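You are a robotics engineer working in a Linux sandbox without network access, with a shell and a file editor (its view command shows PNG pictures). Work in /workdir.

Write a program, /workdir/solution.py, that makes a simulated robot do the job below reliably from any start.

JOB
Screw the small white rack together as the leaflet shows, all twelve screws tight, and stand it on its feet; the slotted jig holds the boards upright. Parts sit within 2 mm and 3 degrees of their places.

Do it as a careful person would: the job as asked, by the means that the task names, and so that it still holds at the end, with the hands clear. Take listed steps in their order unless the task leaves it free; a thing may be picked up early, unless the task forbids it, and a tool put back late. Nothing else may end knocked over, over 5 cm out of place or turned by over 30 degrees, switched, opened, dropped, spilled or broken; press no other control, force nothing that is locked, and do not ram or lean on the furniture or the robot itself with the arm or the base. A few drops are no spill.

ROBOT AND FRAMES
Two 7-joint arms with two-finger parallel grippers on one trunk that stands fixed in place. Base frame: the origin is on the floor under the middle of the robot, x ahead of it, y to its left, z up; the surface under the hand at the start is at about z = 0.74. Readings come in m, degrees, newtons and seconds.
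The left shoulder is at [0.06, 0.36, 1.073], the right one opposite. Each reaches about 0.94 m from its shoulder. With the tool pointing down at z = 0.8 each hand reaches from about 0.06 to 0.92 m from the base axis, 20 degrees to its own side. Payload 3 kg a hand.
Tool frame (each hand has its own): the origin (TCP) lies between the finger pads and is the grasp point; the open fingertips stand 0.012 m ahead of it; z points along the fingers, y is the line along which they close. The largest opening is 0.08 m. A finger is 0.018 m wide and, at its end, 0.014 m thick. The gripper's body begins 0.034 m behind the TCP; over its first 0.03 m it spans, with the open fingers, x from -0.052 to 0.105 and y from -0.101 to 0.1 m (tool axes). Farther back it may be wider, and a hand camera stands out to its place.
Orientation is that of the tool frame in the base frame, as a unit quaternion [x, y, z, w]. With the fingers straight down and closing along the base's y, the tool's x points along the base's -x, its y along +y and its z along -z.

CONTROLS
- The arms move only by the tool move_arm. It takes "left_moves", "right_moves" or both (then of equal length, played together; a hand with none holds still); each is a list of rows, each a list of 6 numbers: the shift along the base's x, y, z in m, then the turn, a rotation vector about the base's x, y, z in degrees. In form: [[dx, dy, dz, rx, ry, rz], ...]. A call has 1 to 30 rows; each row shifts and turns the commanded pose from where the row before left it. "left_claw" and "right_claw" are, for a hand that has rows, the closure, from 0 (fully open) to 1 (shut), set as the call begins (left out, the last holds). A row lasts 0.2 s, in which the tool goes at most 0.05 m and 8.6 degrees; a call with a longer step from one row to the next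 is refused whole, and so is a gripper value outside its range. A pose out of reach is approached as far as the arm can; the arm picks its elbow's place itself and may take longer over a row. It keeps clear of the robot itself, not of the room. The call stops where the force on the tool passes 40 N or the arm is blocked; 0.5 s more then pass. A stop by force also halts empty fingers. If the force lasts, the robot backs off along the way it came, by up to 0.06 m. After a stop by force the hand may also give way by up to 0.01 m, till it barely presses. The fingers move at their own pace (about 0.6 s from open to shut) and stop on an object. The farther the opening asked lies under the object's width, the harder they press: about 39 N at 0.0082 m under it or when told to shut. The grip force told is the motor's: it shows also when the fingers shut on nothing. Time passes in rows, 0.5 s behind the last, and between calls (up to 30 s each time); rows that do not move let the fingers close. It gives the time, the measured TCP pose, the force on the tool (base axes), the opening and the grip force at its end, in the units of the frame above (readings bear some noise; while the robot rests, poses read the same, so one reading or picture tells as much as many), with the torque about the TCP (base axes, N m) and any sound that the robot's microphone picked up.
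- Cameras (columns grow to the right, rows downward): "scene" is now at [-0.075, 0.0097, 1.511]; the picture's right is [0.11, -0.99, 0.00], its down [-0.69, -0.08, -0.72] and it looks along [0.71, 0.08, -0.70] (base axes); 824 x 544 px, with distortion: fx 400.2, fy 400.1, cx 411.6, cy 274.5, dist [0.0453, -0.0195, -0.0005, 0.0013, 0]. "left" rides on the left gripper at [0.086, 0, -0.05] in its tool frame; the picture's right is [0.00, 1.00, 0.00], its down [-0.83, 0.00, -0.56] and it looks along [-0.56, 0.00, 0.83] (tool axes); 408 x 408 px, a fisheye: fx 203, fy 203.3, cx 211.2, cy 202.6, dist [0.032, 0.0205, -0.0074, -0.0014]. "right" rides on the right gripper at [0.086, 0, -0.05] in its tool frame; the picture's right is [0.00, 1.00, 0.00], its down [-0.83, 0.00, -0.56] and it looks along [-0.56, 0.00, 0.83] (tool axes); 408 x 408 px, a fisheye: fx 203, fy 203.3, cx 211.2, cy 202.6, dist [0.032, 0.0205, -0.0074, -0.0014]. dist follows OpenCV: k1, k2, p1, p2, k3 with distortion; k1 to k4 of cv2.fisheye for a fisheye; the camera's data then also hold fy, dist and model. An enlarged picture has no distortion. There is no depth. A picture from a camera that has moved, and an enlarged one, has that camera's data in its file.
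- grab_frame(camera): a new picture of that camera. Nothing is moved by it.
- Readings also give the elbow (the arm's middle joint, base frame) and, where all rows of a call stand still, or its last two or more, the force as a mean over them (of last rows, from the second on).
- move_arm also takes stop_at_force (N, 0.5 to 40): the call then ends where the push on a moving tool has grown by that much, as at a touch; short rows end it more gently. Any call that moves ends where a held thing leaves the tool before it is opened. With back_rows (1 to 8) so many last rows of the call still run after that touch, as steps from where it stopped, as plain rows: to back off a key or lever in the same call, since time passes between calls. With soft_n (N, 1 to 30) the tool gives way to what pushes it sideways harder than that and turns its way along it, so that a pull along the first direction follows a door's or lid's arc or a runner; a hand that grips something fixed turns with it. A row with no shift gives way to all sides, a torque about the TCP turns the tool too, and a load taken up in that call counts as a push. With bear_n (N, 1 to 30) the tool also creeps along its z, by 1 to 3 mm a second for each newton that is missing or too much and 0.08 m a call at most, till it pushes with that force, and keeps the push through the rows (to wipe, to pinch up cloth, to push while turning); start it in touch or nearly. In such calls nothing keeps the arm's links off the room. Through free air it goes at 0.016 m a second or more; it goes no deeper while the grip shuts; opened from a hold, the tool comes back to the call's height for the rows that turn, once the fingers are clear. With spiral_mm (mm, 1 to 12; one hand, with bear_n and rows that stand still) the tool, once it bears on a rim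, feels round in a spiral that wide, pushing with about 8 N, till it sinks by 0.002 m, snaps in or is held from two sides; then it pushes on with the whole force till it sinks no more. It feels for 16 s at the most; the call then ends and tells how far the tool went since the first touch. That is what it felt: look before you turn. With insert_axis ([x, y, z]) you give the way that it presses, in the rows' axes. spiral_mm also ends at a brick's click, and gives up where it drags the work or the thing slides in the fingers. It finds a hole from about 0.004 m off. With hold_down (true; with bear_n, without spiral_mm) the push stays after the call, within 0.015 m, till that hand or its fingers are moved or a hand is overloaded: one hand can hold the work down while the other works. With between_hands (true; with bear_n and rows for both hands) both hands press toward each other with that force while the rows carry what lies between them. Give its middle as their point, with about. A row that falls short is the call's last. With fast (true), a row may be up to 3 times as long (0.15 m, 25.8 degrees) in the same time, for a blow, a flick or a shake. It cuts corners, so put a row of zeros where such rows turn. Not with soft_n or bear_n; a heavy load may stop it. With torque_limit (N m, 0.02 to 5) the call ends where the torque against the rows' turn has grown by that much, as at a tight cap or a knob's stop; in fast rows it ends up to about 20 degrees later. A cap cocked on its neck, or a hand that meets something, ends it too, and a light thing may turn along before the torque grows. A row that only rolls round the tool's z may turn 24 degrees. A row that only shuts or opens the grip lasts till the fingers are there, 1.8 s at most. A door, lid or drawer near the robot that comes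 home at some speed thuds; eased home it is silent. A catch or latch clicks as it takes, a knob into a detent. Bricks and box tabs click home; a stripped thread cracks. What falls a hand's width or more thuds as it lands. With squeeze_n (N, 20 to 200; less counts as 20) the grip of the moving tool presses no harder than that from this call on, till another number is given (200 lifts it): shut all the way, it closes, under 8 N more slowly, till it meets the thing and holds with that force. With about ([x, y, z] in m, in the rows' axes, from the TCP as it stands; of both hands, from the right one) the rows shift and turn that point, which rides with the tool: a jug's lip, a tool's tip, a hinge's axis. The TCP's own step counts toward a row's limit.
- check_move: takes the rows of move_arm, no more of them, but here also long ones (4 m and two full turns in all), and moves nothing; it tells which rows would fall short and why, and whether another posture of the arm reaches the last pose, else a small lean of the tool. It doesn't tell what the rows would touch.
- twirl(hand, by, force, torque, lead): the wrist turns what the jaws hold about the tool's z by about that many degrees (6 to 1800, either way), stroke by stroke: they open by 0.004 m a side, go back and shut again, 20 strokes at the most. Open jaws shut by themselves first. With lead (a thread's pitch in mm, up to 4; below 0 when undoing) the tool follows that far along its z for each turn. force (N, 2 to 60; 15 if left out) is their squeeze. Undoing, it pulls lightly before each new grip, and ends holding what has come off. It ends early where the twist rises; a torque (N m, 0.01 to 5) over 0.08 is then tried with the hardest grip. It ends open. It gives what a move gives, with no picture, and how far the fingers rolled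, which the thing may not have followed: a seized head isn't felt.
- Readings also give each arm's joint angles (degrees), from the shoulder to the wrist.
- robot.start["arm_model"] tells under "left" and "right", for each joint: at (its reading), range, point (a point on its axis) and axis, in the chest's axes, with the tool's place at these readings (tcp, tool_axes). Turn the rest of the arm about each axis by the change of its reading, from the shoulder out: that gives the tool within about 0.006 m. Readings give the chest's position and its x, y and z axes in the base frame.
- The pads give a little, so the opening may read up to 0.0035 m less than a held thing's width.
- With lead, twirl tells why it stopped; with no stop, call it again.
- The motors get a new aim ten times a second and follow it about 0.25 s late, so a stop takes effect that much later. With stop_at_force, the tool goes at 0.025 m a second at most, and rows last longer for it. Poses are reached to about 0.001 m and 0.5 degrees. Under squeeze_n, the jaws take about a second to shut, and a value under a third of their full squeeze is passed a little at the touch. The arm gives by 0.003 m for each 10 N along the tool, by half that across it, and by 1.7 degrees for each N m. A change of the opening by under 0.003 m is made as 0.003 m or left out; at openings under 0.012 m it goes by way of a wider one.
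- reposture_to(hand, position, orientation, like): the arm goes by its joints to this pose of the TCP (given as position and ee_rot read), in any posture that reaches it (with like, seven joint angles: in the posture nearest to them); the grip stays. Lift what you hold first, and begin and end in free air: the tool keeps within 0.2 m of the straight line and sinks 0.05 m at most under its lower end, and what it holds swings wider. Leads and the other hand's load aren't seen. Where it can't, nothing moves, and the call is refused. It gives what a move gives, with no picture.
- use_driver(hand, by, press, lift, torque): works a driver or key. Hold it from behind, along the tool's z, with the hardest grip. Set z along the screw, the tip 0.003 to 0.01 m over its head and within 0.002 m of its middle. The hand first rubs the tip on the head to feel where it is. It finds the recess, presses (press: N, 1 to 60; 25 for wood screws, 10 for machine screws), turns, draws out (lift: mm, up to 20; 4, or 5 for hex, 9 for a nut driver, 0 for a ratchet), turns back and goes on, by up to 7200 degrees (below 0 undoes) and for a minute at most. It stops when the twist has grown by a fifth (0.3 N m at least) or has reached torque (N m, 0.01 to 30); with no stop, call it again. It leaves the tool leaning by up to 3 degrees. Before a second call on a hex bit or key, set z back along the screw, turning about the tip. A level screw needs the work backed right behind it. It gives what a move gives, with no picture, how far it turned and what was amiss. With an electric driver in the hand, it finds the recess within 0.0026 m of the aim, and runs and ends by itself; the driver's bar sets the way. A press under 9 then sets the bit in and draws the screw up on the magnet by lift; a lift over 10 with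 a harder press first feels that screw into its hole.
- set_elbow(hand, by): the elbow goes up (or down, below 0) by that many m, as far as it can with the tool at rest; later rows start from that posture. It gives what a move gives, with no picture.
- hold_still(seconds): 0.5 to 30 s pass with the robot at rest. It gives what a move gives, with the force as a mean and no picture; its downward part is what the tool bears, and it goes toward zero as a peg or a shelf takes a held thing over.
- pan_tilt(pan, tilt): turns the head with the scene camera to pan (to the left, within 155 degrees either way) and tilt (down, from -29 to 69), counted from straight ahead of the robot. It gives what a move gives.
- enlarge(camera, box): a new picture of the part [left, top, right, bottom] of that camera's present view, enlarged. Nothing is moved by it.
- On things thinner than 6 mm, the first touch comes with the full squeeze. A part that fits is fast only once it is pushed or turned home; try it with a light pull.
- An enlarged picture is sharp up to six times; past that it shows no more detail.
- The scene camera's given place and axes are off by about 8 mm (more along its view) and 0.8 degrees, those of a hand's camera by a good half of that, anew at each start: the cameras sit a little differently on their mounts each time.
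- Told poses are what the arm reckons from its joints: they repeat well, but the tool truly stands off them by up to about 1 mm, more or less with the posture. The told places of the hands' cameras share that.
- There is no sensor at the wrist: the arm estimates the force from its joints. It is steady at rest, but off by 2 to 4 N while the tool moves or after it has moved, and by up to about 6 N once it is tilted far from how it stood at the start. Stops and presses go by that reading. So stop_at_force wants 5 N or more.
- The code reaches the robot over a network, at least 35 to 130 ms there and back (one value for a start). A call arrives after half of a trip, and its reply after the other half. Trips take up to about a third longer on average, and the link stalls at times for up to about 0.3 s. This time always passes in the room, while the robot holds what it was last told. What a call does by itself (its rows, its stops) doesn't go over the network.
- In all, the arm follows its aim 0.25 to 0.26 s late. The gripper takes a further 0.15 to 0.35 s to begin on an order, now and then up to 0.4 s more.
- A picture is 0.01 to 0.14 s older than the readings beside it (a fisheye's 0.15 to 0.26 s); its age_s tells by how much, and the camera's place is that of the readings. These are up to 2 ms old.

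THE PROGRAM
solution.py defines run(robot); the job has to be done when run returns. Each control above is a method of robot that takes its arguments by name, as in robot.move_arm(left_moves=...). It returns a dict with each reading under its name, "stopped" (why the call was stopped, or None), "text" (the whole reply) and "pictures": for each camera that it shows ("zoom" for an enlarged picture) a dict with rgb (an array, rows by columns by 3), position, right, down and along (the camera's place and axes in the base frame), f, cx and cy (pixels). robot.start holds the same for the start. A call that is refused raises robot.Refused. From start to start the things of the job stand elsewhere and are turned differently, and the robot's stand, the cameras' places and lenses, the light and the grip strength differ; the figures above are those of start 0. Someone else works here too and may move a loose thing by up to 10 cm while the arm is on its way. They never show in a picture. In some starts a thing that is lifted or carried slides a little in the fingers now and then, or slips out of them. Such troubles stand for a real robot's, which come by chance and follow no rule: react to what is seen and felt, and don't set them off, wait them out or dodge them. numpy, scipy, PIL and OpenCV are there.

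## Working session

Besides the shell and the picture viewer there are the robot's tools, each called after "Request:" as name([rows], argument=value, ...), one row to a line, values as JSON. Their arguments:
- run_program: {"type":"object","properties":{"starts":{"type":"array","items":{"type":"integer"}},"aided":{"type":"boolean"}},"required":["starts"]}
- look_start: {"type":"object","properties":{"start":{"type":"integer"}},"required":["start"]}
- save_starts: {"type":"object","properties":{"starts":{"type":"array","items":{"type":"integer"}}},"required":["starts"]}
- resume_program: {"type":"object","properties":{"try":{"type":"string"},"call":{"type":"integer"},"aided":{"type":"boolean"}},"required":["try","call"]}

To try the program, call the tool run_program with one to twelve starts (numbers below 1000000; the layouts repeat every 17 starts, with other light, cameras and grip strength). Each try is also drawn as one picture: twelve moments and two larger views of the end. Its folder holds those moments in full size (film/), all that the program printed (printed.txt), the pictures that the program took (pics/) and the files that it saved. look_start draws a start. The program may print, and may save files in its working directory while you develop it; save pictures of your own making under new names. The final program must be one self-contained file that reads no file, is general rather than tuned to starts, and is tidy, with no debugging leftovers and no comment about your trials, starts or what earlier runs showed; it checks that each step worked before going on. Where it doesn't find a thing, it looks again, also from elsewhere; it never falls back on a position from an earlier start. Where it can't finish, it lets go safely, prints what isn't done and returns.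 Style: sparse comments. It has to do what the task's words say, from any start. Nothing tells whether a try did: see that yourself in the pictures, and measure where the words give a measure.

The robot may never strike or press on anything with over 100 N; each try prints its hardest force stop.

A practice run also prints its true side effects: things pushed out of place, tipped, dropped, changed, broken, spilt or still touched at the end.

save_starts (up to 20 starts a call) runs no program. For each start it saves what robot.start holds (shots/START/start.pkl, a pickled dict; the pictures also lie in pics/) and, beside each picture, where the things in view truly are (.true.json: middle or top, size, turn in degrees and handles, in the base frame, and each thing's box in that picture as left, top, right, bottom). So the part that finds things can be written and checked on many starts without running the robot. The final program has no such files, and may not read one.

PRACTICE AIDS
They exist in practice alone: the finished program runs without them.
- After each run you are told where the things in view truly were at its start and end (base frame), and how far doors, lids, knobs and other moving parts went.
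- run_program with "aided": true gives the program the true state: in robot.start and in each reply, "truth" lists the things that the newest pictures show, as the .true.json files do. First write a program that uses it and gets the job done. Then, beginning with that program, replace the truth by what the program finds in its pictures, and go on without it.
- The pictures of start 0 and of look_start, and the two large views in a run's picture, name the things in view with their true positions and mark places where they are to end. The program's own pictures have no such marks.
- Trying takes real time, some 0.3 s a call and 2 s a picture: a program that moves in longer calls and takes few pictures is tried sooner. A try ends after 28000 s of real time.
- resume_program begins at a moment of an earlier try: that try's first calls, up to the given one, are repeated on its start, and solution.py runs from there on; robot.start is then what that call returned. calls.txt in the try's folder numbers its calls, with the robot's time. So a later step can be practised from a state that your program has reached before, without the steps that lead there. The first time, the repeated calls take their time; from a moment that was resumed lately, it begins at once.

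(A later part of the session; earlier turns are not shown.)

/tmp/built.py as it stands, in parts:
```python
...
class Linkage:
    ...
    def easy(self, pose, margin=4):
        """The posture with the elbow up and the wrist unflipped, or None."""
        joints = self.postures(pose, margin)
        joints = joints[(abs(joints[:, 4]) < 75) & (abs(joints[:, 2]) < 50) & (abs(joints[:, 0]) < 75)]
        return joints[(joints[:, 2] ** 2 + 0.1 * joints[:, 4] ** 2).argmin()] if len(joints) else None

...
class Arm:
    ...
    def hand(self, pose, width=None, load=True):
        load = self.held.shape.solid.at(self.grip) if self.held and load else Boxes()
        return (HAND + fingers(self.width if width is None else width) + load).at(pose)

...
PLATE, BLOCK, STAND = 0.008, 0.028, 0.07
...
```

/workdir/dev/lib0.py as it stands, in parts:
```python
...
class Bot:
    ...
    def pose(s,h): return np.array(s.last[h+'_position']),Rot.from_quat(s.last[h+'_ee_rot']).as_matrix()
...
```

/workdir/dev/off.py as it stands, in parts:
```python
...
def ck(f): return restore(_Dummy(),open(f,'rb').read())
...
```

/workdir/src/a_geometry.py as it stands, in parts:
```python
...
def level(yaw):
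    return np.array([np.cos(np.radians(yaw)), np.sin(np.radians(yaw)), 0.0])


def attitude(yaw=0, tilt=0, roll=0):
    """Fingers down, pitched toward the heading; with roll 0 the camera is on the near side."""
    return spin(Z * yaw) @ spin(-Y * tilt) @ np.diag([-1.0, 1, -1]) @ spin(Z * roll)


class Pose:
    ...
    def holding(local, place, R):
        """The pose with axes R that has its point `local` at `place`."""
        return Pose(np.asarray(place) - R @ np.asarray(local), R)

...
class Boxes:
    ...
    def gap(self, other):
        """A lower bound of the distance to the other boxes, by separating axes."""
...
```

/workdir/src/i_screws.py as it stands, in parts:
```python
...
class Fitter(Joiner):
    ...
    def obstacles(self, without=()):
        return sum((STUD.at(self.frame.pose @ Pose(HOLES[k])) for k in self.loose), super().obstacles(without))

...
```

```bash
cd /workdir; cat src/i_screws.py
```

```text
# ---------------------------------------------------------------- handling screws

HEAD = np.array([0, 0, -0.0006])
PROUD = SCREW_LENGTH - THICK
CARRY_TILT = 25
LANES = [(x, y, BLOCK) for ys in ((0.012, -0.05), (-0.019, -0.078)) for x in (-0.079, -0.122, -0.036) for y in ys]
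STUD = Boxes([(-0.005, 0.005), (-0.005, 0.005), (0, PROUD)])
RACK_SPACE = Boxes([(-0.075, 0.07), (-0.16, 0.19), (-JIG_HEIGHT, 0.16)])


def tiles(arm, pose, half, size=0.19):
    """Close pictures that cover a rectangle."""
    xs, ys = (np.linspace(-h, h, 1 + int(np.ceil(2 * h / size))) for h in half)
    return [arm.look(pose(rectangle(x, y)[:, 0]), 6) for x in zip(xs, xs[1:]) for y in zip(ys, ys[1:])]


def stands(screw):
    return screw.R[2, 2] > 0.9


def lying(head, yaw):
    return Pose(head, spin(Z * yaw) @ spin(-Y * 90))


def pinches(screw, floors, direct, boxes, limit):
    """Tool poses that take a screw, as (cost, pose, opening), the best first.

    The fingertips stand on a floor, and the pads swing a lying screw into line as they shut.
    A direct pinch is one by the head, with the tip pointing away from the camera."""
    way = heading(-screw.R[:, 2])
    if stands(screw):
        return [(abs(yaw) / 90, Pose.holding(Z * 0.005, screw(HEAD), attitude(yaw, tilt)), 0.015)
                for yaw in sorted(range(-90, 91, 15), key=abs) for tilt in (20, 15)]
    spine = screw(np.linspace(HEAD, TIP, 31))
    radii = np.interp(np.arange(31), [0, 3], [HEAD_RADIUS, SHANK_RADIUS])
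    found = []
    for yaw, tilt in itertools.product(way + (np.arange(-12, 13, 6) if direct else np.arange(0, 360, 7.5)),
                                       (0, 7, -7, 11, -11, 16, -16, 21)):
        R, slope, skew = attitude(yaw, tilt), np.sin(np.radians(tilt)), abs(wrap(yaw - way, 180))
        slant = (skew / (12 if direct else 35)) ** 2 + (tilt / 14) ** 2
        if slant > limit or HAND.at(Pose.holding(Z * 0.008, spine[12], R)).gap(boxes) < -0.018:
            continue
        along, y, _ = (spine @ attitude(yaw)).T
        for k, offset in itertools.product([0] if direct else [0, 10, 17, 23], (0, -0.003, 0.003, -0.006, 0.006)):
            x = along - along[k] + offset
            between = np.nonzero(abs(x) < 0.0105 + radii)[0]
            for floor in floors:
                bites = spine[:, 2] - floor - 0.009 * abs(slope) + np.clip(x, -0.009, 0.009) * slope
                if not (0.002 if direct else 0.0005) < bites[k] < 0.012:
                    continue
                low, high = (y - radii)[between].min(), (y + radii)[between].max()
                cost = (slant + (offset / 0.004) ** 2 + 2.5 * (k > 0)
                        + 3 * (abs(x[[0, -1]]).max() < 0.012) + max(0, 2 - bites[k] / 0.001)
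                        + skew / 45 * np.clip(1 - bites[between[[0, -1]]].min() / 0.0007, 0, 3))
                pad = np.array([offset, y[k] - (low + high) / 2, FINGERTIP - bites[k]])
                found.append((cost, Pose.holding(pad, spine[k], R), max(high - low + 0.005, 0.013)))
    return sorted(found, key=lambda pinch: pinch[0])


class Fitter(Joiner):
    """Finds the screws and puts them into holes."""

    def __init__(self, robot):
        super().__init__(robot)
        self.used, self.scans, self.counted, self.failures, self.frame_moved = 0, 0, False, [], False

    @property
    def screws(self):
        return [thing for thing in self.things if thing.shape is SCREW]

    def obstacles(self, without=()):
        return sum((STUD.at(self.frame.pose @ Pose(HOLES[k])) for k in self.loose), super().obstacles(without))

    def floor_at(self, point):
        inside = [(abs(self.holder.pose.local(point) - c) < h)[:2].all() for c, h in zip(HOLDER.solid.c, HOLDER.solid.h)]
        return self.table + (STAND if inside[2] else BLOCK if inside[1] else PLATE if inside[0] else 0)

    def rest(self, pose):
        """A lying screw's pose with its ends put on the floor under them, where they nearly are."""
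        ends = [end + Z * (gap if abs(gap := self.floor_at(end) + height - end[2]) < 0.003 else 0)
                for end, height in ((pose.p, HEAD_RADIUS), (pose(TIP), SHANK_RADIUS))]
        return screw_at(*ends)

    def failed_at(self, pose):
        return sum(np.linalg.norm(tool(Z * FINGERTIP) - pose(TIP / 3)) < 0.018 for tool in self.failures)

    def count_screws(self, views):
        holder, cover = self.holder.pose, self.others(*self.screws).grown([0.0012, 0.0012, -0.001])
        found = [Pose(head) for head in holder(HOLDER.holes) + Z * (PLATE + SCREW_LENGTH - BLOCK)
                 if head_shows(views, head, cover) > 0.75]
        fits = [fit_screw(views, pose, cover)
                for height, half in ((0, (0.24, 0.24)), (PLATE, (0.15, 0.1)), (BLOCK, (0.15, 0.1)))
                for pose, _ in lying_screws(views, holder.p + Z * height, half, cover)]
        for pose, score in sorted(fits, key=lambda fit: 0.05 * self.failed_at(fit[0]) - fit[1]):
            lowest = min(end[2] - self.floor_at(end) for end in (pose.p, pose(TIP)))
            if score > 0.68 and -0.003 < lowest < 0.007 and all(overlap(pose, other) < 0.5 for other in found):
                found.append(self.rest(pose))
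        return found[:2 * len(HOLES) - self.used]

    def scan_holder(self):
        """Find the holder and the screws that are not in the rack yet, each time from somewhat other places."""
        arm, holder, views = self.right, self.holder, []
        shift, self.scans = (0, 0.03, -0.03)[self.scans % 3], self.scans + 1
        for ahead, sideways in ((-0.03, 0.15), (0.04, 0.03), (-0.03, -0.15)):
            if self.take_stance(arm, holder.pose([ahead + shift, sideways - shift, 0]), (0, 15, -1, 0.31, 0)):
                views += tiles(arm, holder.pose @ Pose(-X * 0.025), (0.19, 0.18))
        if not self.fit(holder, views, reach=0.008):
            self.sight(arm, holder, FROM_ABOVE)
            raise Trouble('the screw holder is not where it was')
        self.hand_driver.pose, self.driver.pose = holder.pose, holder.pose @ Pose(DRIVER_HOLE)
        screws = [Thing(SCREW, pose) for pose in self.count_screws(views)]
        self.things = [thing for thing in self.things if thing.shape is not SCREW] + screws
        self.note('screws', len(screws), [(*holder.pose.local(s.pose.p).round(3), round(heading(-s.pose.R[:, 2]))) for s in screws])
        self.counted = True

    def update_screws(self):
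        """After a mishap, put down what the fingers still hold and count the screws anew."""
        arm = self.right
        if not self.counted:
            arm.held = None
            if arm.aim.p[2] < self.table + 0.06:
                arm.back_off(Z * 0.03, step=0.012)
            if 0.001 < arm.width < 0.04 and arm.reading('finger_force') > 5:
                self.lay_out(attitude(0, -25), 0.016)
        if not self.counted or not self.screws:
            self.scan_holder()

    def plan_pinch(self, screw, direct, more=Boxes(), limit=40):
        """The cheapest pinch, where a tight place and each like pinch that has failed add to the cost; or None."""
        arm, walls = self.right, self.others(*self.screws) + more
        close = walls.near(screw.pose.p, 0.2)
        neighbours = sum((thing.solid for thing in self.screws if thing is not screw), Boxes())
        best, limit = None, min(limit, 3.5) if direct else limit
        for cost, pose, opening in pinches(screw.pose, self.table + np.array([0, PLATE, BLOCK]), direct, close, limit):
            if cost >= limit:
                break
            gap = fingers(opening).at(pose + Z * 0.003).gap(close)
            if gap >= -0.001:
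                gap = min(gap, HAND.at(pose + Z * 0.003).gap(close))
            if gap < -0.001:
                continue
            jaws = Boxes([(-0.009, 0.009), (-opening / 2 - 0.015, opening / 2 + 0.015), (0, FINGERTIP)]).at(pose)
            cost += max(0, 0.002 - gap) / 0.0005 + 4 * np.clip(1 - jaws.gap(neighbours) / 0.0015, 0, 2)
            cost += sum(1 + 5 * (distance < 0.004 and angle < 10) for distance, angle in map(pose.apart, self.failures)
                        if distance < 0.03)
            if cost < limit and self.room(arm, [pose + Z * z for z in (0.003, 0.03, 0.11, 0.19)], walls, opening) > -0.001:
                best, limit = (cost, pose, opening), cost
        return best

    def spot(self, screw, half):
        """Measure a screw from where the hand is, searching so far around."""
        arm, pose, upright = self.right, screw.pose, stands(screw.pose)
        view = arm.look(screw.corners(half * np.array([1, 1, 0.7])))
        cover = self.others(screw).grown([0.001, 0.001, -0.0005]) + arm.hand(view.tool)
        floor = np.r_[pose.p[:2], self.floor_at(pose(TIP / 3))]
        guesses = [(pose, 0.7)] + [(self.rest(other), 0) for other, _ in lying_screws([view], floor, half, cover) if not upright]
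        fits = [fit_screw([view], guess, cover, freedom(guess, (X, Y), [] if upright else [Z]), unseen=unseen)
                for guess, unseen in guesses]
        fits = [fit for fit in fits if all(overlap(fit[0], other.pose) < 0.5 for other in self.screws if other is not screw)]
        found, score = max(fits, key=lambda fit: fit[1] - 5 * fit[0].apart(pose)[0], default=(pose, 0))
        self.note('spot', round(score, 2), (found.p - pose.p) * 1e3, round(heading(-found.R[:, 2]) - heading(-pose.R[:, 2])))
        if score < 0.5:
            raise Trouble('the screw is not where it was')
        screw.pose = found

    def pinch(self, screw, pose, opening):
        """Take the screw and lift it."""
        arm, before, upright = self.right, screw.pose, stands(screw.pose)
        self.counted = False
        self.failures.append(pose)
        self.note('pinch', (pose.local(before([[0, 0, 0], TIP])) * 1e3).round().tolist(), round(heading(-pose.R[:, 0])))
        self.travel(arm, pose + Z * 0.03, width=opening, margin=0.005, rest=2)
        self.spot(screw, 0.012)
        fitted = screw.pose
        if max(np.linalg.norm(fitted(end) - before(end)) for end in (HEAD, TIP / 2)) > 0.004:
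            self.settled()
            raise Trouble('the screw has rolled')
        pose = pose + (fitted.p - before.p) * [1, 1, 0]
        arm.move(pose + Z * 0.006, step=0.012, rest=2)
        arm.settle(pose + Z * 0.006, Z * FINGERTIP, 1)
        arm.move(arm.aim - Z * (0.006 if upright else 0.011), step=0.003, feel=True, stop_at_force=6)
        self.note('down', (arm.told.p - pose.p) * 1e3)
        arm.move(width=0, squeeze_n=20, feel=True)
        tool = arm.told
        arm.back_off(Z * (0.03 + 0.012 * upright), step=0.012)
        self.note('width', arm.width)
        if arm.width < 0.001:
            raise Trouble('the fingers missed the screw')
        depths = np.linspace(0, SCREW_LENGTH, 31)
        spine = tool.local(fitted(-Z * depths[:, None]))
        k = 0 if arm.width > 0.0045 else abs(spine[:, 0]).argmin()
        held, way = tool(spine[k] * [1, 0, 1]), heading(tool.R[:, 0] * np.sign(spine[-1, 0] - spine[0, 0]))
        screw.pose = Pose.flat(*held, heading(-tool.R[:, 0])) if upright else lying(held - level(way) * depths[k], way)
        arm.held, arm.grip, arm.held_width = screw, tool.inverse() @ screw.pose, arm.width

    def settled(self):
        """The last pinch has done no harm, and all screws are accounted for."""
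        self.failures.pop()
        self.counted = True

    def let_go_of_screw(self, width):
        self.right.release(width)
        self.right.back_off(Z * 0.03, step=0.012)

    def lay_out(self, R, drop=0.0):
        """Put the pinched screw on a free lane of the block; R is the attitude that points it away from the robot."""
        arm, holder, boxes = self.right, self.holder.pose, self.obstacles()
        screw, head = arm.held, arm.grip.p if arm.held else Z * FINGERTIP
        others = sum((thing.solid for thing in self.screws if thing is not screw), Boxes())
        for turn, lane in itertools.product((0, 180), LANES):
            place = lying(holder(lane) + Z * HEAD_RADIUS, holder.yaw + turn)
            turned = spin(Z * (holder.yaw + turn)) @ R
            pose = Pose.holding(head, place.p, turned).at_height(self.table + BLOCK + reach_down(turned))
            if (SCREW.solid.at(place).gap(others) > 0.008
                    and self.room(arm, [pose + Z * z for z in (0.01, 0.03)], boxes, 0.016) > 0.002):
                break
        else:
            raise Trouble('there is no room for the screw on the holder')
        self.travel(arm, pose + Z * (0.025 + drop), margin=0.005)
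        arm.move(pose + Z * max(drop, 0.005), step=0.012)
        if not drop:
            arm.move(pose - Z * 0.004, step=0.003, feel=True, stop_at_force=6)
        self.let_go_of_screw(arm.width + 0.009)
        return self.rest(place)

    def rearrange(self, screw, pose, opening):
        """Move a screw that lies awkwardly to where it can be pinched directly."""
        self.pinch(screw, pose, opening)
        screw.pose = self.lay_out(lying(0 * X, 0).R @ self.right.grip.R.T)
        self.spot(screw, 0.03)
        self.settled()

    def gather_screws(self):
        """Take away the screws that the rack would keep the hand from."""
        rack = RACK_SPACE.at(self.work_place) + JIG.solid.at(self.jig_home or self.jig.pose)
        for _ in LANES:
            self.update_screws()
            for screw in sorted(self.screws, key=lambda screw: -screw.pose.p[1]):
                if (self.holder.pose.local(screw.pose(TIP / 2))[1] > -0.02 and self.failed_at(screw.pose) < 4
                        and not self.plan_pinch(screw, True, rack) and (plan := self.plan_pinch(screw, False))):
                    self.note('gather', round(plan[0], 1))
                    self.rearrange(screw, *plan[1:])
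                    break
            else:
                break
        self.park(self.right)

    def pivot(self):
        """Swing the pinched screw upright by drawing it over an edge of the holder's block."""
        arm, holder, head = self.right, self.holder.pose, self.right.grip.p
        for x, y, turn in ((-0.1375, 0, 0), (-0.1375, -0.045, 0), (-0.1375, 0.045, 0), (-0.0925, -0.09, 90)):
            edge, yaw = holder([x, y, BLOCK]), holder.yaw + turn
            path = [Pose.holding(head, edge - level(yaw) * back + Z * up, attitude(yaw, tilt)) for back, up, tilt in (
                (0.032, 0.008, -33), (0.022, 0.01, -33), (0.014, 0.017, -33), (0.002, 0.021, -33), (0.002, 0.021, CARRY_TILT))]
            if all(arm.links.easy(pose) is not None and arm.hand(pose, load=False).gap(self.obstacles()) > 0.002 for pose in path):
                break
        else:
            raise Trouble('no edge of the holder is free')
        self.travel(arm, path[0] + Z * 0.025, margin=0.004)
        arm.move(path[0], step=0.012)
        arm.move(*path[1:], step=0.004, turn=6, about=head)
        arm.move(arm.aim + Z * 0.025 - level(yaw) * 0.004, step=0.012)
        arm.grip = Pose(head, attitude(0, CARRY_TILT).T)

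    def easiest(self):
        """The screw that is best to take next, whether it can be pinched directly, and how."""
        for direct, limit in ((True, 3.5), (False, 5), (False, 10), (False, 40)):
            best = None
            for screw in sorted(self.screws, key=lambda screw: -screw.pose.p[2]):
                if limit > 0.5 and (plan := self.plan_pinch(screw, direct, limit=limit)):
                    best, limit = (screw, direct, *plan[1:]), plan[0]
            if best:
                return best
        self.counted = False
        raise Trouble('no screw is within reach')

    def take_screw(self):
        """Bring a screw upright into the right hand."""
        for _ in range(4):
            self.update_screws()
            screw, direct, pose, opening = self.easiest()
            if not direct:
                self.rearrange(screw, pose, opening)
                continue
            self.pinch(screw, pose, opening)
            if not 0.005 < self.right.width < 0.0085:
                raise Trouble('the screw is not held by its head')
            if not stands(screw.pose):
                self.pivot()
            return screw
        raise Trouble('no screw can be taken by its head')

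    def watch(self, point):
        """Put the left camera where it sees the point from the side."""
        arm = self.left
        for yaw, tilt, distance in itertools.product((-80, -65), (35, 25, 45), (0.34, 0.42)):
            pose = viewpoint(point, yaw, tilt, 70 - tilt, distance)
            if self.room(arm, [pose], self.obstacles() + self.right.body(), OPEN) > 0.02:
                if arm.aim.apart(pose)[0] > 0.005:
                    self.travel(arm, pose, OPEN, 0.015, rest=2)
                return
        raise Trouble('the left camera cannot get a side view')

    def views_of_hole(self, hole, points):
        """Pictures from both hands, shifted so that they show the hole at its place, and their shifts."""
        views, shifts = [arm.look(points) for arm in (self.right, self.left)], []
        for view in views:
            pixel = find_hole(view, Pose(hole), COUNTERSINK, 0.008)
            if pixel is None:
                self.frame_moved = True
                raise Trouble('the hole is not where it was')
            ray = view.rays(pixel)
            shifts.append(np.cross(ray, np.cross(hole - view.pose.p, ray)))
            view.pose = view.pose + shifts[-1]
        self.note('shifts', np.ravel(shifts) * 1e3)
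        return views, shifts

    def over_hole(self, hole, height, clear):
        """The tool pose that holds the upright thing with its origin so high over the hole, turned to be in reach."""
        arm, boxes = self.right, self.obstacles() + self.left.body()
        bearing = heading(hole - arm.links.shoulder)
        for yaw in bearing + np.array([-15, -5, -25, 5, -35, 15]):
            pose = arm.carrying(Pose.flat(*(hole + Z * height), yaw))
            if (self.room(arm, [pose + level(bearing) * 0.008], Boxes()) > 0
                    and arm.hand(pose - Z * clear, load=False).gap(boxes) > 0.004):
                return pose
        raise Trouble('the hole is out of reach')

    def straighten(self, R, hole):
        """The attitude that holds the screw as upright as there is room for, and how deep it can then go."""
        arm, boxes = self.right, self.obstacles()
        lean = spin_of(spin_between(R @ arm.grip.R[:, 2], Z))
        for left, depth in ((0, 0.013), (0, 0.01), (4, 0.009), (8, 0.008)):
            turned = spin(lean * max(0, 1 - left / (np.linalg.norm(lean) + 1e-9))) @ R
            pose = Pose.holding(arm.grip(TIP), hole - Z * depth, turned)
            if arm.hand(pose, 0.016, False).gap(boxes) > 0.001 and arm.links.easy(pose, 1) is not None:
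                return turned, depth
        raise Trouble('the screw does not hang upright')

    def set_screw(self, index):
        """Stand a screw in a hole of the frame."""
        if self.frame_moved:
            self.update_screws()
            self.park(self.right)
            self.sight(self.left, self.frame, FROM_ABOVE, FLAT)
            self.frame_moved = False
        arm, hole = self.right, self.frame.pose(HOLES[index])
        self.watch(self.frame.pose(HOLES[index] * X))
        screw = self.take_screw()
        self.travel(arm, self.over_hole(hole, SCREW_LENGTH + 0.02, 0.033), margin=0.005)
        arm.move(arm.aim - Z * 0.012, step=0.008, rest=2)
        for _ in range(3):
            views, shifts = self.views_of_hole(hole, np.vstack([screw.corners(0.005), hole - Z * 0.008]))
            tool = views[0].tool + shifts[0]
            pose, score = fit_screw(views, tool @ arm.grip, arm.hand(tool, load=False),
                                    reaches=(0.005, 0.0025, 0.0012, 0.0008), unseen=0.7)
            self.note('in hand', round(score, 2), (pose.p - (tool @ arm.grip).p) * 1e3, spin_of(pose.R @ (tool @ arm.grip).R.T))
            if score < 0.55:
                raise Trouble('the screw is not in the fingers')
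            arm.grip = tool.inverse() @ pose
            tip = arm.grip(TIP)
            R, deepest = self.straighten(tool.R, hole)
            arm.settle(Pose.holding(tip, hole - shifts[0] + Z * 0.003, R), tip)
            arm.move(arm.aim - Z * (0.003 + deepest), step=0.003, feel=True, stop_at_force=7)
            depth = hole[2] - shifts[0][2] - arm.told(tip)[2]
            self.note('in', depth * 1e3, deepest)
            if depth > 0.65 * deepest:
                break
            arm.back_off(Z * (depth + 0.008), step=0.005, rest=2)
        else:
            raise Trouble('the screw does not go into its hole')
        self.let_go_of_screw(0.016)
        self.things.remove(screw)
        self.loose.append(index)
        self.used += 1
        self.settled()
```

```bash
cd /workdir; cat src/j_driving.py; cat dev/full.sh dev/b.sh dev/ed.py dev/off.py; ls dev
```

```text
# ---------------------------------------------------------------- driving screws

DRIVER_GRIP = Pose((0, 0, 0.198), attitude(0, 35))
PAST_DRIVER = [(0, 35, -20, 0.38, 0)]
RECESS = 0.0033
DOWN = dict(insert_axis=[0, 0, -1], feel=True)
AROUND = [(0, 0), (-1, 0), (1, 0), (0, 1), (0, -1), (-1.4, 1.2), (1.4, -1.2), (1.4, 1.2), (-1.4, -1.2)]


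HOLE_RIM, HEAD_RIM = (COUNTERSINK, 3, 115), (HEAD_RADIUS, 65, 180)


def rim_marks(view, disc, pose, reach, cover):
    """Marks on a dark disc, given as its radius and the span of angles from the camera's side that are free."""
    near = heading(pose.local(view.pose.p))
    spokes = np.array([level(near + sign * angle) for angle in range(*disc[1:], 6) for sign in (-1, 1)])
    return trace(view, pose, spokes * disc[0], np.cross(Z, spokes), reach, cover, dark=True)


def find_rim(views, place, disc):
    pose, share, _ = refine(disc, views, Pose(place), FREE[:len(views) + 1], (0.003, 0.0015, 0.0006), rim_marks)
    return pose.p if share > 0.65 else None


def find_stud(views, hole):
    """Where a hole and the head of the screw in it are, as the second of two views shows them."""
    places = [find_rim([view], hole, HOLE_RIM) for view in views]
    if any(place is None for place in places):
        raise Trouble('the hole is not where it was')
    views[0].pose += places[1] - places[0]
    for height in (0.0145, 0.009, 0.003):
        head = find_rim(views, places[1] + Z * height, HEAD_RIM)
        if head is not None and np.linalg.norm((head - places[1])[:2]) < 0.0035:
            return places[1], head
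    raise Trouble('no screw shows in the hole')


class Driller(Fitter):
    """Works the electric driver."""

    def check_holder(self):
        self.sight(self.right, self.holder, PAST_DRIVER, FLAT)
        self.hand_driver.pose = self.holder.pose

    def take_driver(self):
        arm, driver = self.right, self.driver
        if arm.held is not driver:
            self.check_holder()
            driver.pose = self.holder.pose @ Pose(DRIVER_HOLE)
            goal = driver.pose @ DRIVER_GRIP
            self.travel(arm, goal - goal.R[:, 2] * 0.06, width=0.066)
            arm.move(goal, step=0.01, stop_at_force=10)
            arm.settle(goal, tries=1)
            arm.take(driver, 0.042, squeeze_n=200)
        arm.move(arm.aim + Z * (self.table + STAND + 0.013 - self.bit()[2]), step=0.008, stop_at_force=20)

    def return_driver(self):
        arm = self.right
        self.check_holder()
        seat = arm.carrying(self.holder.pose @ Pose(DRIVER_HOLE))
        self.travel(arm, seat + Z * (STAND + 0.004), margin=0.005, rest=2)
        self.robot.tag = 'return'
        arm.look(self.driver.pose.p + Boxes([(-0.015, 0.015)] * 3).corners())
        arm.settle(seat + Z * (STAND - PLATE + 0.003), arm.grip.p)
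        self.note('down', arm.move(seat - Z * 0.002, step=0.004, feel=True, stop_at_force=8), (arm.told.p - seat.p) * 1e3, arm.force)
        if arm.told.p[2] > seat.p[2] + 0.01:
            arm.move(rest=3, bear_n=7, spiral_mm=4, **DOWN)
            self.note('spiral', (arm.told.p - seat.p) * 1e3)
        if arm.told.p[2] > seat.p[2] + 0.01:
            arm.back_off(Z * (seat.p[2] + STAND + 0.01 - arm.told.p[2]), step=0.008)
            raise Trouble('the driver does not go into its stand')
        arm.release(0.066)
        arm.back_off(-seat.R[:, 2] * 0.06, step=0.015)

    def bit(self):
        return self.right.told(self.right.grip.p)

    def aim_bit(self, place):
        arm = self.right
        arm.settle(Pose.holding(arm.grip.p, place, arm.aim.R), arm.grip.p)

    def around(self, step):
        yaw = self.driver.pose.yaw
        return [(level(yaw) * along + level(yaw + 90) * across) * step for along, across in AROUND]

    def look_at_stud(self, index, sides=(0.07, 0)):
        arm, views = self.right, []
        if self.frame_moved:
            self.sight(arm, self.frame, PAST_DRIVER, FLAT)
        self.frame_moved, expected = True, self.frame.pose(HOLES[index])
        hover = self.over_hole(expected, PROUD + 0.014, 0.035)
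        for side in sides:
            self.travel(arm, hover - hover.R[:, 1] * side, margin=0.005, rest=2)
            views.append(arm.look(expected + STUD.grown(0.01).corners()))
        hole, head = find_stud(views, expected)
        self.note('stud', index, (hole - expected) * 1e3, (head - hole) * 1e3)
        self.frame_moved, self.frame.pose = False, self.frame.pose + (hole - expected) / 2
        return hole, head

    def seat_bit(self, head):
        arm = self.right
        for offset in self.around(0.0015):
            arm.move(arm.aim + (head + offset + Z * 0.003 - self.bit()), step=0.008, rest=2)
            self.aim_bit(head + offset + Z * 0.003)
            arm.move(arm.aim - Z * 0.006, step=0.002, rest=5, bear_n=5, **DOWN)
            depth = head[2] - self.bit()[2]
            self.note('seat', (self.bit() - head) * 1e3, arm.force)
            if 0.45 * RECESS < depth < RECESS + 0.005:
                return
            arm.back_off(Z * (depth + 0.003), step=0.003)
        raise Trouble('the bit does not find the recess')

    def start_screw(self, pilot):
        """Hang a screw that stands beside its pilot hole over it by the bit's magnet, and press till it bites."""
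        arm, start = self.right, self.bit()[2]
        for offset in self.around(0.0013):
            arm.back_off(Z * 0.004, step=0.002, rest=2)
            self.aim_bit(np.r_[pilot[:2], start + 0.001] + offset)
            arm.move(arm.aim - Z * 0.002, arm.aim - Z * 0.004 - level(self.driver.pose.yaw) * 0.001, step=0.001)
            arm.move(rest=10, bear_n=12, **DOWN)
            self.note('pressed', (self.bit() - pilot) * 1e3, arm.force)
            if self.bit()[2] < start - 0.002:
                return
        arm.back_off(Z * 0.008, step=0.002)
        raise Trouble('the screw does not bite')

    def run_driver(self, depth):
        """Press on the seated driver, which starts it, till it stalls; gives the tool's pose then."""
        arm = self.right
        arm.move(arm.aim - Z * depth, step=0.0006, bear_n=24, **DOWN)
        for _ in range(8):
            last = self.bit()[2]
            arm.move(rest=8, bear_n=28, **DOWN)
            self.note('run', (self.bit()[2] - self.frame.pose.p[2]) * 1e3, arm.force, arm.reading('wrist_torque'))
            if self.bit()[2] > last - 0.0003:
                break
        stalled = arm.told
        arm.back_off(Z * 0.012, step=0.004)
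        arm.move(arm.aim + Z * 0.022)
        return stalled

    def drive(self, index):
        """Drive a screw till the driver stalls with its head flush."""
        arm, (hole, head) = self.right, self.look_at_stud(index)
        proud = head[2] - hole[2]
        if proud < 0.005 and index not in self.begun:
            self.loose.remove(index)
            self.used, self.counted = self.used - 1, False
            return
        self.seat_bit(head)
        if proud > PROUD - 0.0015:
            self.start_screw(hole + self.misses[index] * (not self.tight))
        self.begun.add(index)
        stalled = self.run_driver(min(proud, PROUD - 0.003))
        slip = hole - Z * RECESS - stalled(arm.grip.p)
        hole, head = self.look_at_stud(index, (0, 0.07))
        if head[2] > hole[2] + 0.0015:
            raise Trouble('the screw does not go home')
        arm.grip += (slip * [0.5, 0.5, 1]) @ stalled.R
        self.loose.remove(index)
        self.tight.append(index)

    def screw_frame(self):
        """Fix the frame that lies on the boards, from the bottom board to the top one."""
        self.begun = set()
        for _ in range(4):
            for index in sorted(range(len(HOLES)), key=lambda k: self.frame.pose(HOLES[k]) @ [0.3, 1, 0]):
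                if index not in self.loose + self.tight:
                    self.persist(self.set_screw, index, tries=8)
            self.park(self.left)
            self.persist(self.take_driver)
            for index in sorted(self.loose):
                self.persist(self.drive, index)
                if index not in self.tight:
                    break
            self.persist(self.return_driver)
            if len(self.tight) == len(HOLES):
                return
        raise Trouble('screws keep falling out of their holes')
#!/bin/bash
# full.sh [ck first-step [last-step]] : dev build that runs the steps with checkpoints
cd /workdir
dev/b.sh $1 <<EOT
def run(robot):
    j=restore(robot,CK) if 'CK' in globals() else fresh(robot,Builder)
    def go():
        steps=j.steps()
        for k in range(${2:-0},${3:-14}):
            name,step=steps[k]; j.robot.tag=f's{k}'; j.note('STEP',k,name,'cpu',round(time.process_time()),'wall',time.strftime('%H:%M:%S'))
            j.persist(step,tries={0:1,3:10,5:10,6:1,8:1,11:1}.get(k,4))
            checkpoint(j,k+1)
        print('DONE')
    guarded(j,go)
EOT
#!/bin/bash
# b.sh [checkpoint.pkl] <<< code : all src + dev helpers + CK + stdin -> solution.py
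cd /workdir; { cat src/[a-y]_*.py dev/rec.py; if [ -n "$1" ]; then python -c "import base64,zlib,sys;print('CK=zlib.decompress(base64.b64decode(%r))'%base64.b64encode(zlib.compress(open('$1','rb').read())).decode())"; fi; cat -; } > solution.py; python -m py_compile solution.py
import glob
def F(f): return glob.glob(f'/workdir/src/{f}*.py')[0]
def sub(f,a,b):
    f=F(f); s=open(f).read(); assert s.count(a)==1,(f,a[:60],s.count(a)); open(f,'w').write(s.replace(a,b))
def between(f,a,z,b):
    f=F(f); s=open(f).read(); assert s.count(a)==1,(f,a,s.count(a)); i=s.index(a); j=s.index(z,i+1) if z else len(s); open(f,'w').write(s[:i]+b+s[j:])
import sys,glob,json,pickle,time,os
src=''.join(open(f).read() for f in sorted(glob.glob('/workdir/src/[a-y]_*.py')))
open('/tmp/built.py','w').write(src); exec(compile(src,'/tmp/built.py','exec'))
np.set_printoptions(precision=4,suppress=True,linewidth=170)
def pic(f):
    z=json.load(open(f[:-4]+'.json')); z['rgb']=cv2.imread(f)[:,:,::-1].copy(); return z
def load(f,mount=None): return View(pic(f),mount)
def bgr(log,gain=1): return np.clip((np.exp(log)-12)*gain,0,255).astype(np.uint8)[:,:,::-1].copy()
def tile(ims,cols,out='/tmp/a.png',sc=1):
    ims=[cv2.cvtColor(i,cv2.COLOR_GRAY2BGR) if i.ndim==2 else i for i in ims]
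    if sc!=1: ims=[cv2.resize(i,None,fx=sc,fy=sc,interpolation=cv2.INTER_AREA if sc<1 else cv2.INTER_CUBIC) for i in ims]
    H=max(i.shape[0] for i in ims); W=max(i.shape[1] for i in ims); M=np.zeros((-(-len(ims)//cols)*H,cols*W,3),np.uint8)
    for k,i in enumerate(ims): M[k//cols*H:k//cols*H+i.shape[0],k%cols*W:k%cols*W+i.shape[1]]=i
    cv2.imwrite(out,M)
def truth(layout):
    T={}
    for c in('scene','left','right'):
        for t in json.load(open(f'/workdir/shots/{layout}/pics/000_{c}.true.json'))['things']: T[(t['name'],tuple(t['centre']))]=t
    return list(T.values())
def draw(im,v,segs,col=(0,255,0)):
    for s in segs:
        a,b=v.project(np.array(s[:2]))*8
        if max(abs(a).max(),abs(b).max())<1e6: cv2.line(im,tuple(int(x) for x in a),tuple(int(x) for x in b),col,1,cv2.LINE_AA,3)
    return im
exec(open('/workdir/dev/rec.py').read())
class _Dummy:
    start={}; Refused=Exception
def ck(f): return restore(_Dummy(),open(f,'rb').read())
def runviews(run):
    """[(log entry, View)] of a run folder"""
    L=pickle.load(open(f'{run}/log.pkl','rb')); fs=sorted(glob.glob(f'{run}/pics/*zoom.png'),key=lambda f:int(os.path.basename(f).split('_')[0]))
    fs=fs[-len(L):] if len(fs)>len(L) else fs; out=[]
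    for l,f in zip(L,fs):
        if l['cam']=='scene': v=load(f); v.pose=v.pose@Pose(**l['mount'])
        else: v=load(f,Pose(**l['mount']))
        l['file']=f; out.append((l,v))
    return out
b.sh
bench0.py
e.sh
ed.py
full.sh
kin0.py
lib0.py
mont.py
more0.py
off.py
old_i.py
rec.py
show.py
view0.py
x.sh
```

```bash
cd /workdir; cat dev/rec.py; ls runs/042*; ls runs/042_start20 | head -30; tail -40 runs/042_start20/notes.txt; ls shots | head -30
```

```text
import pickle,time,io,sys,types,base64,zlib,traceback
np.set_printoptions(precision=4,suppress=True,linewidth=170)
class Recorder:
    """dev only: keeps pictures, with tags, and truth"""
    def __init__(s,robot,n=0): s.r=robot; s.start=robot.start; s.Refused=robot.Refused; s.log=[]; s.tag=''; s.truth=[]; s.n=n; s.job=None
    def __getattr__(s,name):
        def f(**k):
            s.n+=1
            r=getattr(s.r,name)(**k)
            if 'truth' in r: s.truth=r['truth']
            s.last=r
            if name=='enlarge' and s.job is not None:
                j=s.job; s.log.append(dict(tag=s.tag,cam=k['camera'],n=s.n,truth=r.get('truth'),t=j.state['t'],
                    mount=(j.scene_fix if k['camera']=='scene' else getattr(j,k['camera']).mount).__dict__,
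                    things=[(t.shape.name,t.pose.p,t.pose.R) for t in j.things],width={a.side:a.width for a in(j.left,j.right)}))
            return r
        return f
def _named():
    d={k:v for k,v in globals().items() if isinstance(v,(type,Shape)) and not k.startswith('_') and (isinstance(v,Shape) or v.__module__==Pose.__module__)}
    d.update({'FRAMES0':FRAMES[0],'FRAMES1':FRAMES[1]}); return d
class _P(pickle.Pickler):
    def persistent_id(s,o):
        if isinstance(o,Recorder): return 'rec'
        return s.ids.get(id(o))
def checkpoint(job,name):
    f=io.BytesIO(); p=_P(f,2); p.ids={id(v):k for k,v in _named().items()}
    state,lens=job.state,job.lens
    job.state={k:v for k,v in state.items() if k!='pictures'}
    job.lens={c:{k:(v.shape if k=='rgb' else v) for k,v in l.items()} for c,l in lens.items()}
    p.dump((job.robot.n,job)); job.state,job.lens=state,lens
    open(f'ck_{name}.pkl','wb').write(f.getvalue()); job.note('CK',name); savelog(job)
def savelog(job): pickle.dump(job.robot.log,open('log.pkl','wb'))
def restore(robot,data):
    rec=Recorder(robot); d=_named()
    class U(pickle.Unpickler):
        def persistent_load(s,k): return rec if k=='rec' else d[k]
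    rec.n,job=U(io.BytesIO(data)).load(); rec.job=job
    for l in job.lens.values(): l['rgb']=np.zeros(l['rgb'],np.uint8)
    return job
def fresh(robot,cls):
    rec=Recorder(robot); rec.job=cls(rec); return rec.job
def tru(job,word):
    for t in job.robot.truth:
        if word in t['name'] and 'size' in t: print('   T',t['name'],t['centre'],t['yaw'],t['tilt'])
def guarded(job,f):
    try: f()
    except Exception: traceback.print_exc(limit=-4,file=sys.stdout)
    savelog(job)
def trn(job,word,near,r=0.03):
    for t in job.robot.truth:
        if word in t['name'] and 'size' in t and np.linalg.norm(np.array(t['centre'])-near)<r: print('   T',t['name'],t['centre'],'tilt',t['tilt'])
def _note(self,*words):
    with open('notes.txt','a') as f: print(f'{self.state["t"]:6.1f} #{self.robot.n}',*words,file=f)
Bench.note=_note
runs/042_start18:
calls.txt
ck_1.pkl
ck_2.pkl
ck_3.pkl
ck_4.pkl
ck_5.pkl
ck_6.pkl
ck_7.pkl
ck_8.pkl
film
film.png
log.pkl
notes.txt
pics
printed.txt
solution.py

runs/042_start20:
calls.txt
ck_1.pkl
ck_10.pkl
ck_11.pkl
ck_2.pkl
ck_3.pkl
ck_4.pkl
ck_5.pkl
ck_6.pkl
ck_7.pkl
ck_8.pkl
ck_9.pkl
film
film.png
log.pkl
notes.txt
pics
printed.txt
solution.py

runs/042_start24:
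calls.txt
ck_1.pkl
ck_2.pkl
ck_3.pkl
ck_4.pkl
film
film.png
log.pkl
notes.txt
pics
printed.txt
solution.py

runs/042_start27:
calls.txt
ck_1.pkl
ck_10.pkl
ck_2.pkl
ck_3.pkl
ck_4.pkl
ck_5.pkl
ck_6.pkl
ck_7.pkl
ck_8.pkl
ck_9.pkl
film
film.png
log.pkl
notes.txt
pics
printed.txt
solution.py
calls.txt
ck_1.pkl
ck_10.pkl
ck_11.pkl
ck_2.pkl
ck_3.pkl
ck_4.pkl
ck_5.pkl
ck_6.pkl
ck_7.pkl
ck_8.pkl
ck_9.pkl
film
film.png
log.pkl
notes.txt
pics
printed.txt
solution.py
1021.6 #775 edges holder True 203 0.82 [ 0.7285 -0.3486  0.7395] [ 0.    0.   -0.56]
1021.6 #775 holes holder 0 0.0 [ 0.7285 -0.3486  0.7395] [ 0.    0.   -0.56]
1029.8 #782 down None [-1.9119  0.5063  1.4172] [ 0.9 -2.5  1. ]
1032.7 #784 CK 9
1032.7 #784 STEP 9 turn the rack over and put the jig back cpu 131 wall 20:42:00
1039.2 #787 holes first frame 10 1.0 [ 0.6179 -0.0554  0.9324] [ 0.    0.   90.69]
1044.3 #790 rack 0.5076452599388379 166 [-0.8519 -0.0346  0.    ] -0.3591133228882768
1054.7 #794 pushed [-0.0068 -0.0007  0.0007] [-4.4  1.7  5.6]
1057.6 #795 lifted [ 0.4  1.4 -4. ] [-0.26, 0.29, -0.34]
1062.1 #797 above [ 1.3  2.1 -2.7] [-0.06, 0.48, -0.58]
1070.8 #799 turned [-0.1  2.  -4.2] [-0.12, 0.19, -0.53] [  55.3   27.5   -7.8  122.2 -125.8   67.9 -202. ]
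1074.7 #801 down None [ 1.4902  0.3768 -0.5289] [0.7 2.  0.7]
1078.7 #803 CK 10
1078.7 #803 STEP 10 lay the second frame on the boards cpu 132 wall 20:44:28
1087.0 #807 edges boards True 122 0.52 [ 0.6129 -0.0332  0.9244] [ -0.     0.   -89.54]
1087.0 #807 holes boards 4 1.0 [ 0.6128 -0.0334  0.9244] [ -0.     0.   -89.63]
1087.0 #810 edges boards True 201 0.73 [ 0.6129 -0.0334  0.9244] [ -0.     0.   -89.41]
1087.0 #810 holes boards 14 1.0 [ 0.613  -0.0333  0.9244] [ -0.     0.   -89.53]
1087.0 #810 holes at [-0.1823  0.1482 -0.4383  0.0324  0.1436 -0.0592 -0.0531 -0.0169  0.4216 -0.0321  0.121   0.0216]
1092.9 #814 aim (np.float64(1.0), 12) [-2.1815 -0.3301  0.    ] -0.12103026322098742
1098.8 #816 holes second frame 12 1.0 [0.6979 0.1933 0.7726] [-0.27 -0.01 -0.65]
1102.1 #820 holes second frame 12 1.0 [0.6977 0.1921 0.7725] [ 0.15 -0.16 -0.41]
1110.9 #828 holes second frame 16 1.0 [ 0.6104 -0.0319  0.9591] [  0.15   0.04 -89.49]
1124.0 #839 holes second frame 12 1.0 [ 0.6128 -0.0337  0.9384] [ -0.     0.   -89.45]
1124.0 #842 holes second frame 12 1.0 [ 0.6133 -0.0334  0.9384] [ -0.     0.   -89.38]
1124.0 #842 holes at [-0.5143  0.0847 -0.4025  0.3408  0.0044 -0.0003  0.0718  0.2527  0.5487 -0.0833  0.5662  0.1241]
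1124.0 #842 misses [ 0.0695 -0.0974 -0.3042  0.1136 -0.3291  0.092  -0.5407  0.2007 -0.496   0.3569 -0.6508  0.5201]
1124.0 #842 CK 11
1124.0 #842 STEP 11 screw that down cpu 133 wall 20:45:30
1128.3 #844 pinch [[1.0, -0.0, 8.0], [-29.0, -0.0, 10.0]] 128
1133.2 #846 spot 1.0 [ 0.1595 -1.7502  0.    ] 1
1137.5 #850 down [-0.2616  0.6849 -0.1461]
1139.9 #852 width 0.0068
1151.3 #856 no clear way for the right hand; trying again
1151.3 #856 no clear way for the right hand; trying again
1151.3 #856 no clear way for the right hand; trying again
1151.3 #856 no clear way for the right hand; trying again
1151.3 #856 no clear way for the right hand; trying again
1151.3 #856 no clear way for the right hand; trying again
1151.3 #856 no clear way for the right hand; trying again
0
1
10
11
12
13
14
15
16
2
3
4
5
6
7
8
9
```

```bash
cd /workdir; tail -12 runs/042_start20/calls.txt | cut -c1-600; cat runs/042_start20/printed.txt | tail -20 | cut -c1-300; cat > /tmp/c.py <<'EOF'
exec(open('/workdir/dev/off.py').read())
j=ck('/workdir/runs/042_start20/ck_11.pkl')
for t in j.things: print(t.shape.name,t.pose.p,round(t.pose.yaw,1))
print(j.left.aim.p,j.right.aim.p,j.left.joints,j.right.joints)
EOF
python /tmp/c.py
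```

```text
845 1133.2 s move_arm
846 1133.3 s enlarge
847 1134.9 s move_arm
848 1135.0 s enlarge
849 1136.1 s move_arm
850 1137.5 s move_arm
851 1138.7 s move_arm
852 1139.9 s move_arm
853 1144.2 s move_arm
854 1145.3 s move_arm
855 1149.9 s move_arm
856 1151.3 s move_arm
Traceback (most recent call last):
  File "solution.py", line 1583, in update_screws
    self.lay_out(attitude(0, -25), 0.016)
    ~~~~~~~~~~~~^^^^^^^^^^^^^^^^^^^^^^^^^
  File "solution.py", line 1678, in lay_out
    self.travel(arm, pose + Z * (0.025 + drop), margin=0.005)
    ~~~~~~~~~~~^^^^^^^^^^^^^^^^^^^^^^^^^^^^^^^^^^^^^^^^^^^^^^
  File "solution.py", line 1027, in travel
    self.swing(arm, goal)
    ~~~~~~~~~~^^^^^^^^^^^
  File "solution.py", line 1022, in swing
    raise Trouble(f'no clear way for the {arm.side} hand')
<run_path>.Trouble: no clear way for the right hand
second frame [ 0.6133 -0.0334  0.9384] -89.4
jig [ 0.7916 -0.0411  0.7812] 0.6
holder [ 0.7285 -0.3486  0.7395] -0.6
driver [ 0.8205 -0.3035  0.7489] -0.9
hand driver [ 0.7285 -0.3486  0.7395] -0.6
insert [0.718  0.352  0.7959] -1.0
backdrop [0.9095 0.     0.7404] 0.0
backdrop [0.9191 0.     0.7404] 0.0
screw [ 0.6138 -0.4785  0.7443] 34.9
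screw [ 0.6686 -0.4707  0.7443] 59.8
screw [ 0.7207 -0.4812  0.7443] -22.3
screw [ 0.7699 -0.4597  0.7443] -6.0
screw [ 0.7752 -0.3615  0.7523] -46.0
screw [ 0.7291 -0.4018  0.7523] -51.3
first frame [ 0.6115 -0.034   0.7404] -90.0
boards [ 0.613  -0.0333  0.9244] -89.5
[ 0.6712 -0.0519  1.0782] [ 0.42 -0.44  1.06] [30.3 26.2  5.6 85.2 -8.6 54.7 21.7] [ 10.8 -33.5 -22.  150.6 -13.3  61.6  -1.4]
```

View /workdir/runs/042_start20/film.png

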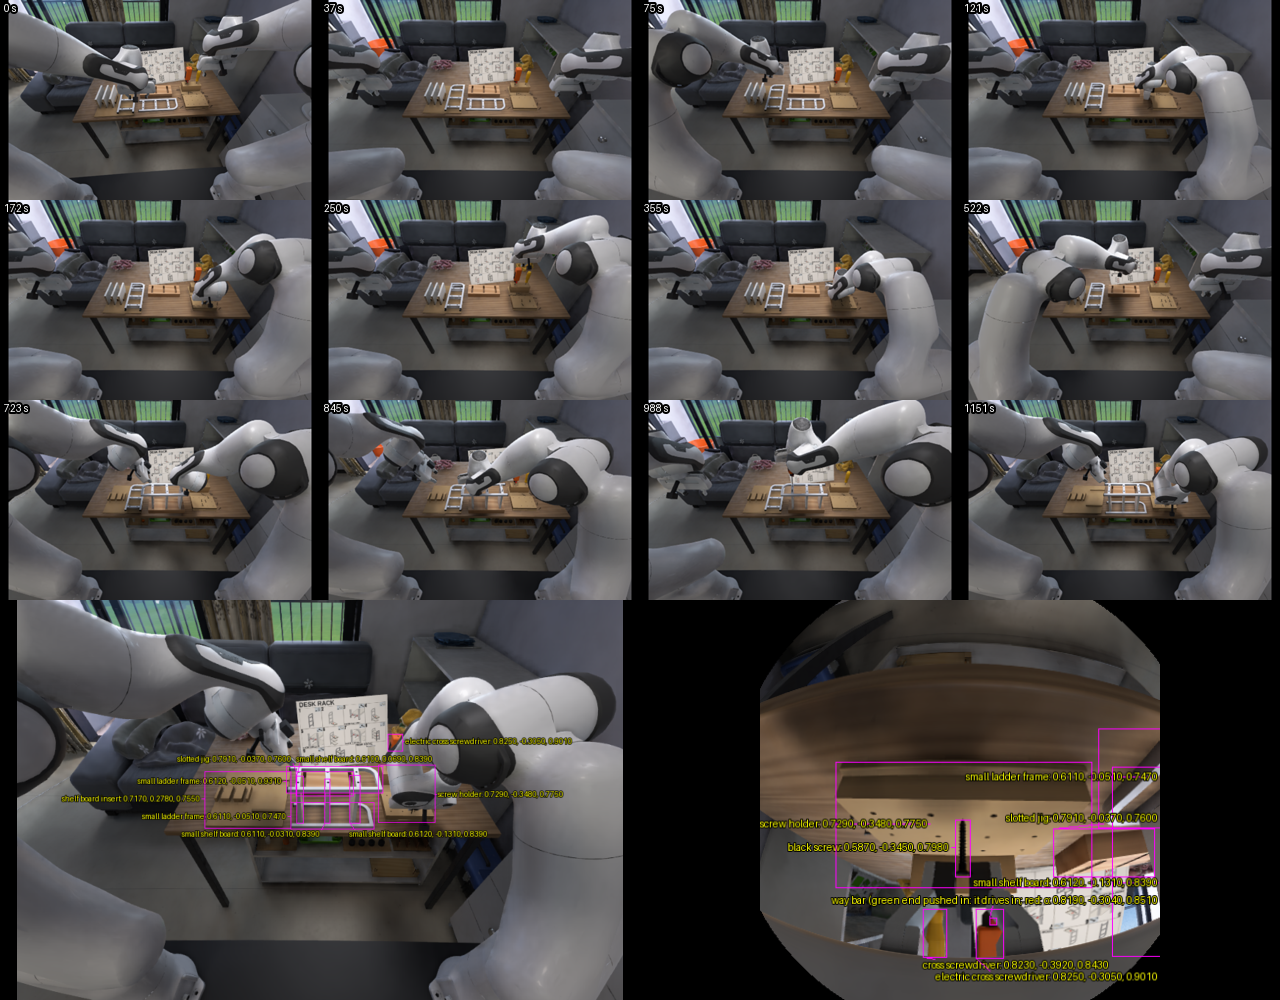

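```bash
cd /workdir; cat > /tmp/c.py <<'EOF'
exec(open('/workdir/dev/off.py').read())
j=ck('/workdir/runs/042_start20/ck_11.pkl')
import json,glob
fs=sorted(glob.glob('/workdir/runs/042_start20/pics/85*.json')); print(fs)
arm=j.right; holder=j.holder.pose
head=np.array([0.001,0,0.008]); edge=holder([-0.1375,0,BLOCK]); yaw=holder.yaw
start=Pose.holding(head, edge - level(yaw) * 0.006 + Z * 0.046, attitude(yaw, 25))
print(start.p, arm.links.easy(start))
boxes=j.obstacles()
for z in np.arange(0,0.4,0.04):
    p=start+Z*z; q=arm.links.easy(p)
    print(round(z,2),q, None if q is None else (round(arm.hand(p,0.007).gap(boxes),4), round(arm.links.boxes(q).gap(boxes),4)))
EOF
python /tmp/c.py; sed -n 1,5p runs/042_start20/calls.txt; ls runs/042_start20/pics | tail -5
```

```text
[]
[ 0.5825 -0.3472  0.8211] [  3.668   22.9564  -1.0569 145.7      4.2412 -13.65    -1.    ]
0.0 [  3.668   22.9564  -1.0569 145.7      4.2412 -13.65    -1.    ] (np.float64(0.0338), np.float64(0.0666))
0.04 [  5.6943  15.7325  -2.6002 147.3269   6.7615  -8.0458  -3.    ] (np.float64(0.0338), np.float64(0.0588))
0.08 [  1.9736   8.7687  -2.6003 148.0267 -11.8739  -1.8262  12.    ] (np.float64(0.0338), np.float64(0.097))
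0.12 [  1.1649   2.2699  -0.5664 148.2462  -5.9611   4.5129   7.    ] (np.float64(0.0338), np.float64(0.1386))
0.16 [  0.9097  -3.5495   0.182  147.4803  -3.5677  11.0993   5.    ] (np.float64(0.0642), np.float64(0.1748))
0.2 [  0.8258  -8.5928   0.4995 145.8722  -2.3805  17.7468   4.    ] (np.float64(0.1042), np.float64(0.2111))
0.24 [  2.3986 -12.7871  -0.9969 143.4733  -2.5191  24.3444   4.    ] (np.float64(0.1199), np.float64(0.2302))
0.28 [  0.6209 -16.1079   0.8789 140.3506  -1.2382  30.7764   3.    ] (np.float64(0.148), np.float64(0.2374))
0.32 [  1.2783 -18.5626   0.2706 136.5314  -1.3375  37.0537   3.    ] (np.float64(0.188), np.float64(0.2734))
0.36 [  1.7883 -20.1921  -0.1685 132.0595  -1.4283  43.157    3.    ] (np.float64(0.228), np.float64(0.3161))
1 1.1 s pan_tilt
2 1.1 s grab_frame
3 4.0 s move_arm
4 5.3 s move_arm
5 5.4 s enlarge
897_zoom.png
901_zoom.json
901_zoom.png
903_zoom.json
903_zoom.png
```

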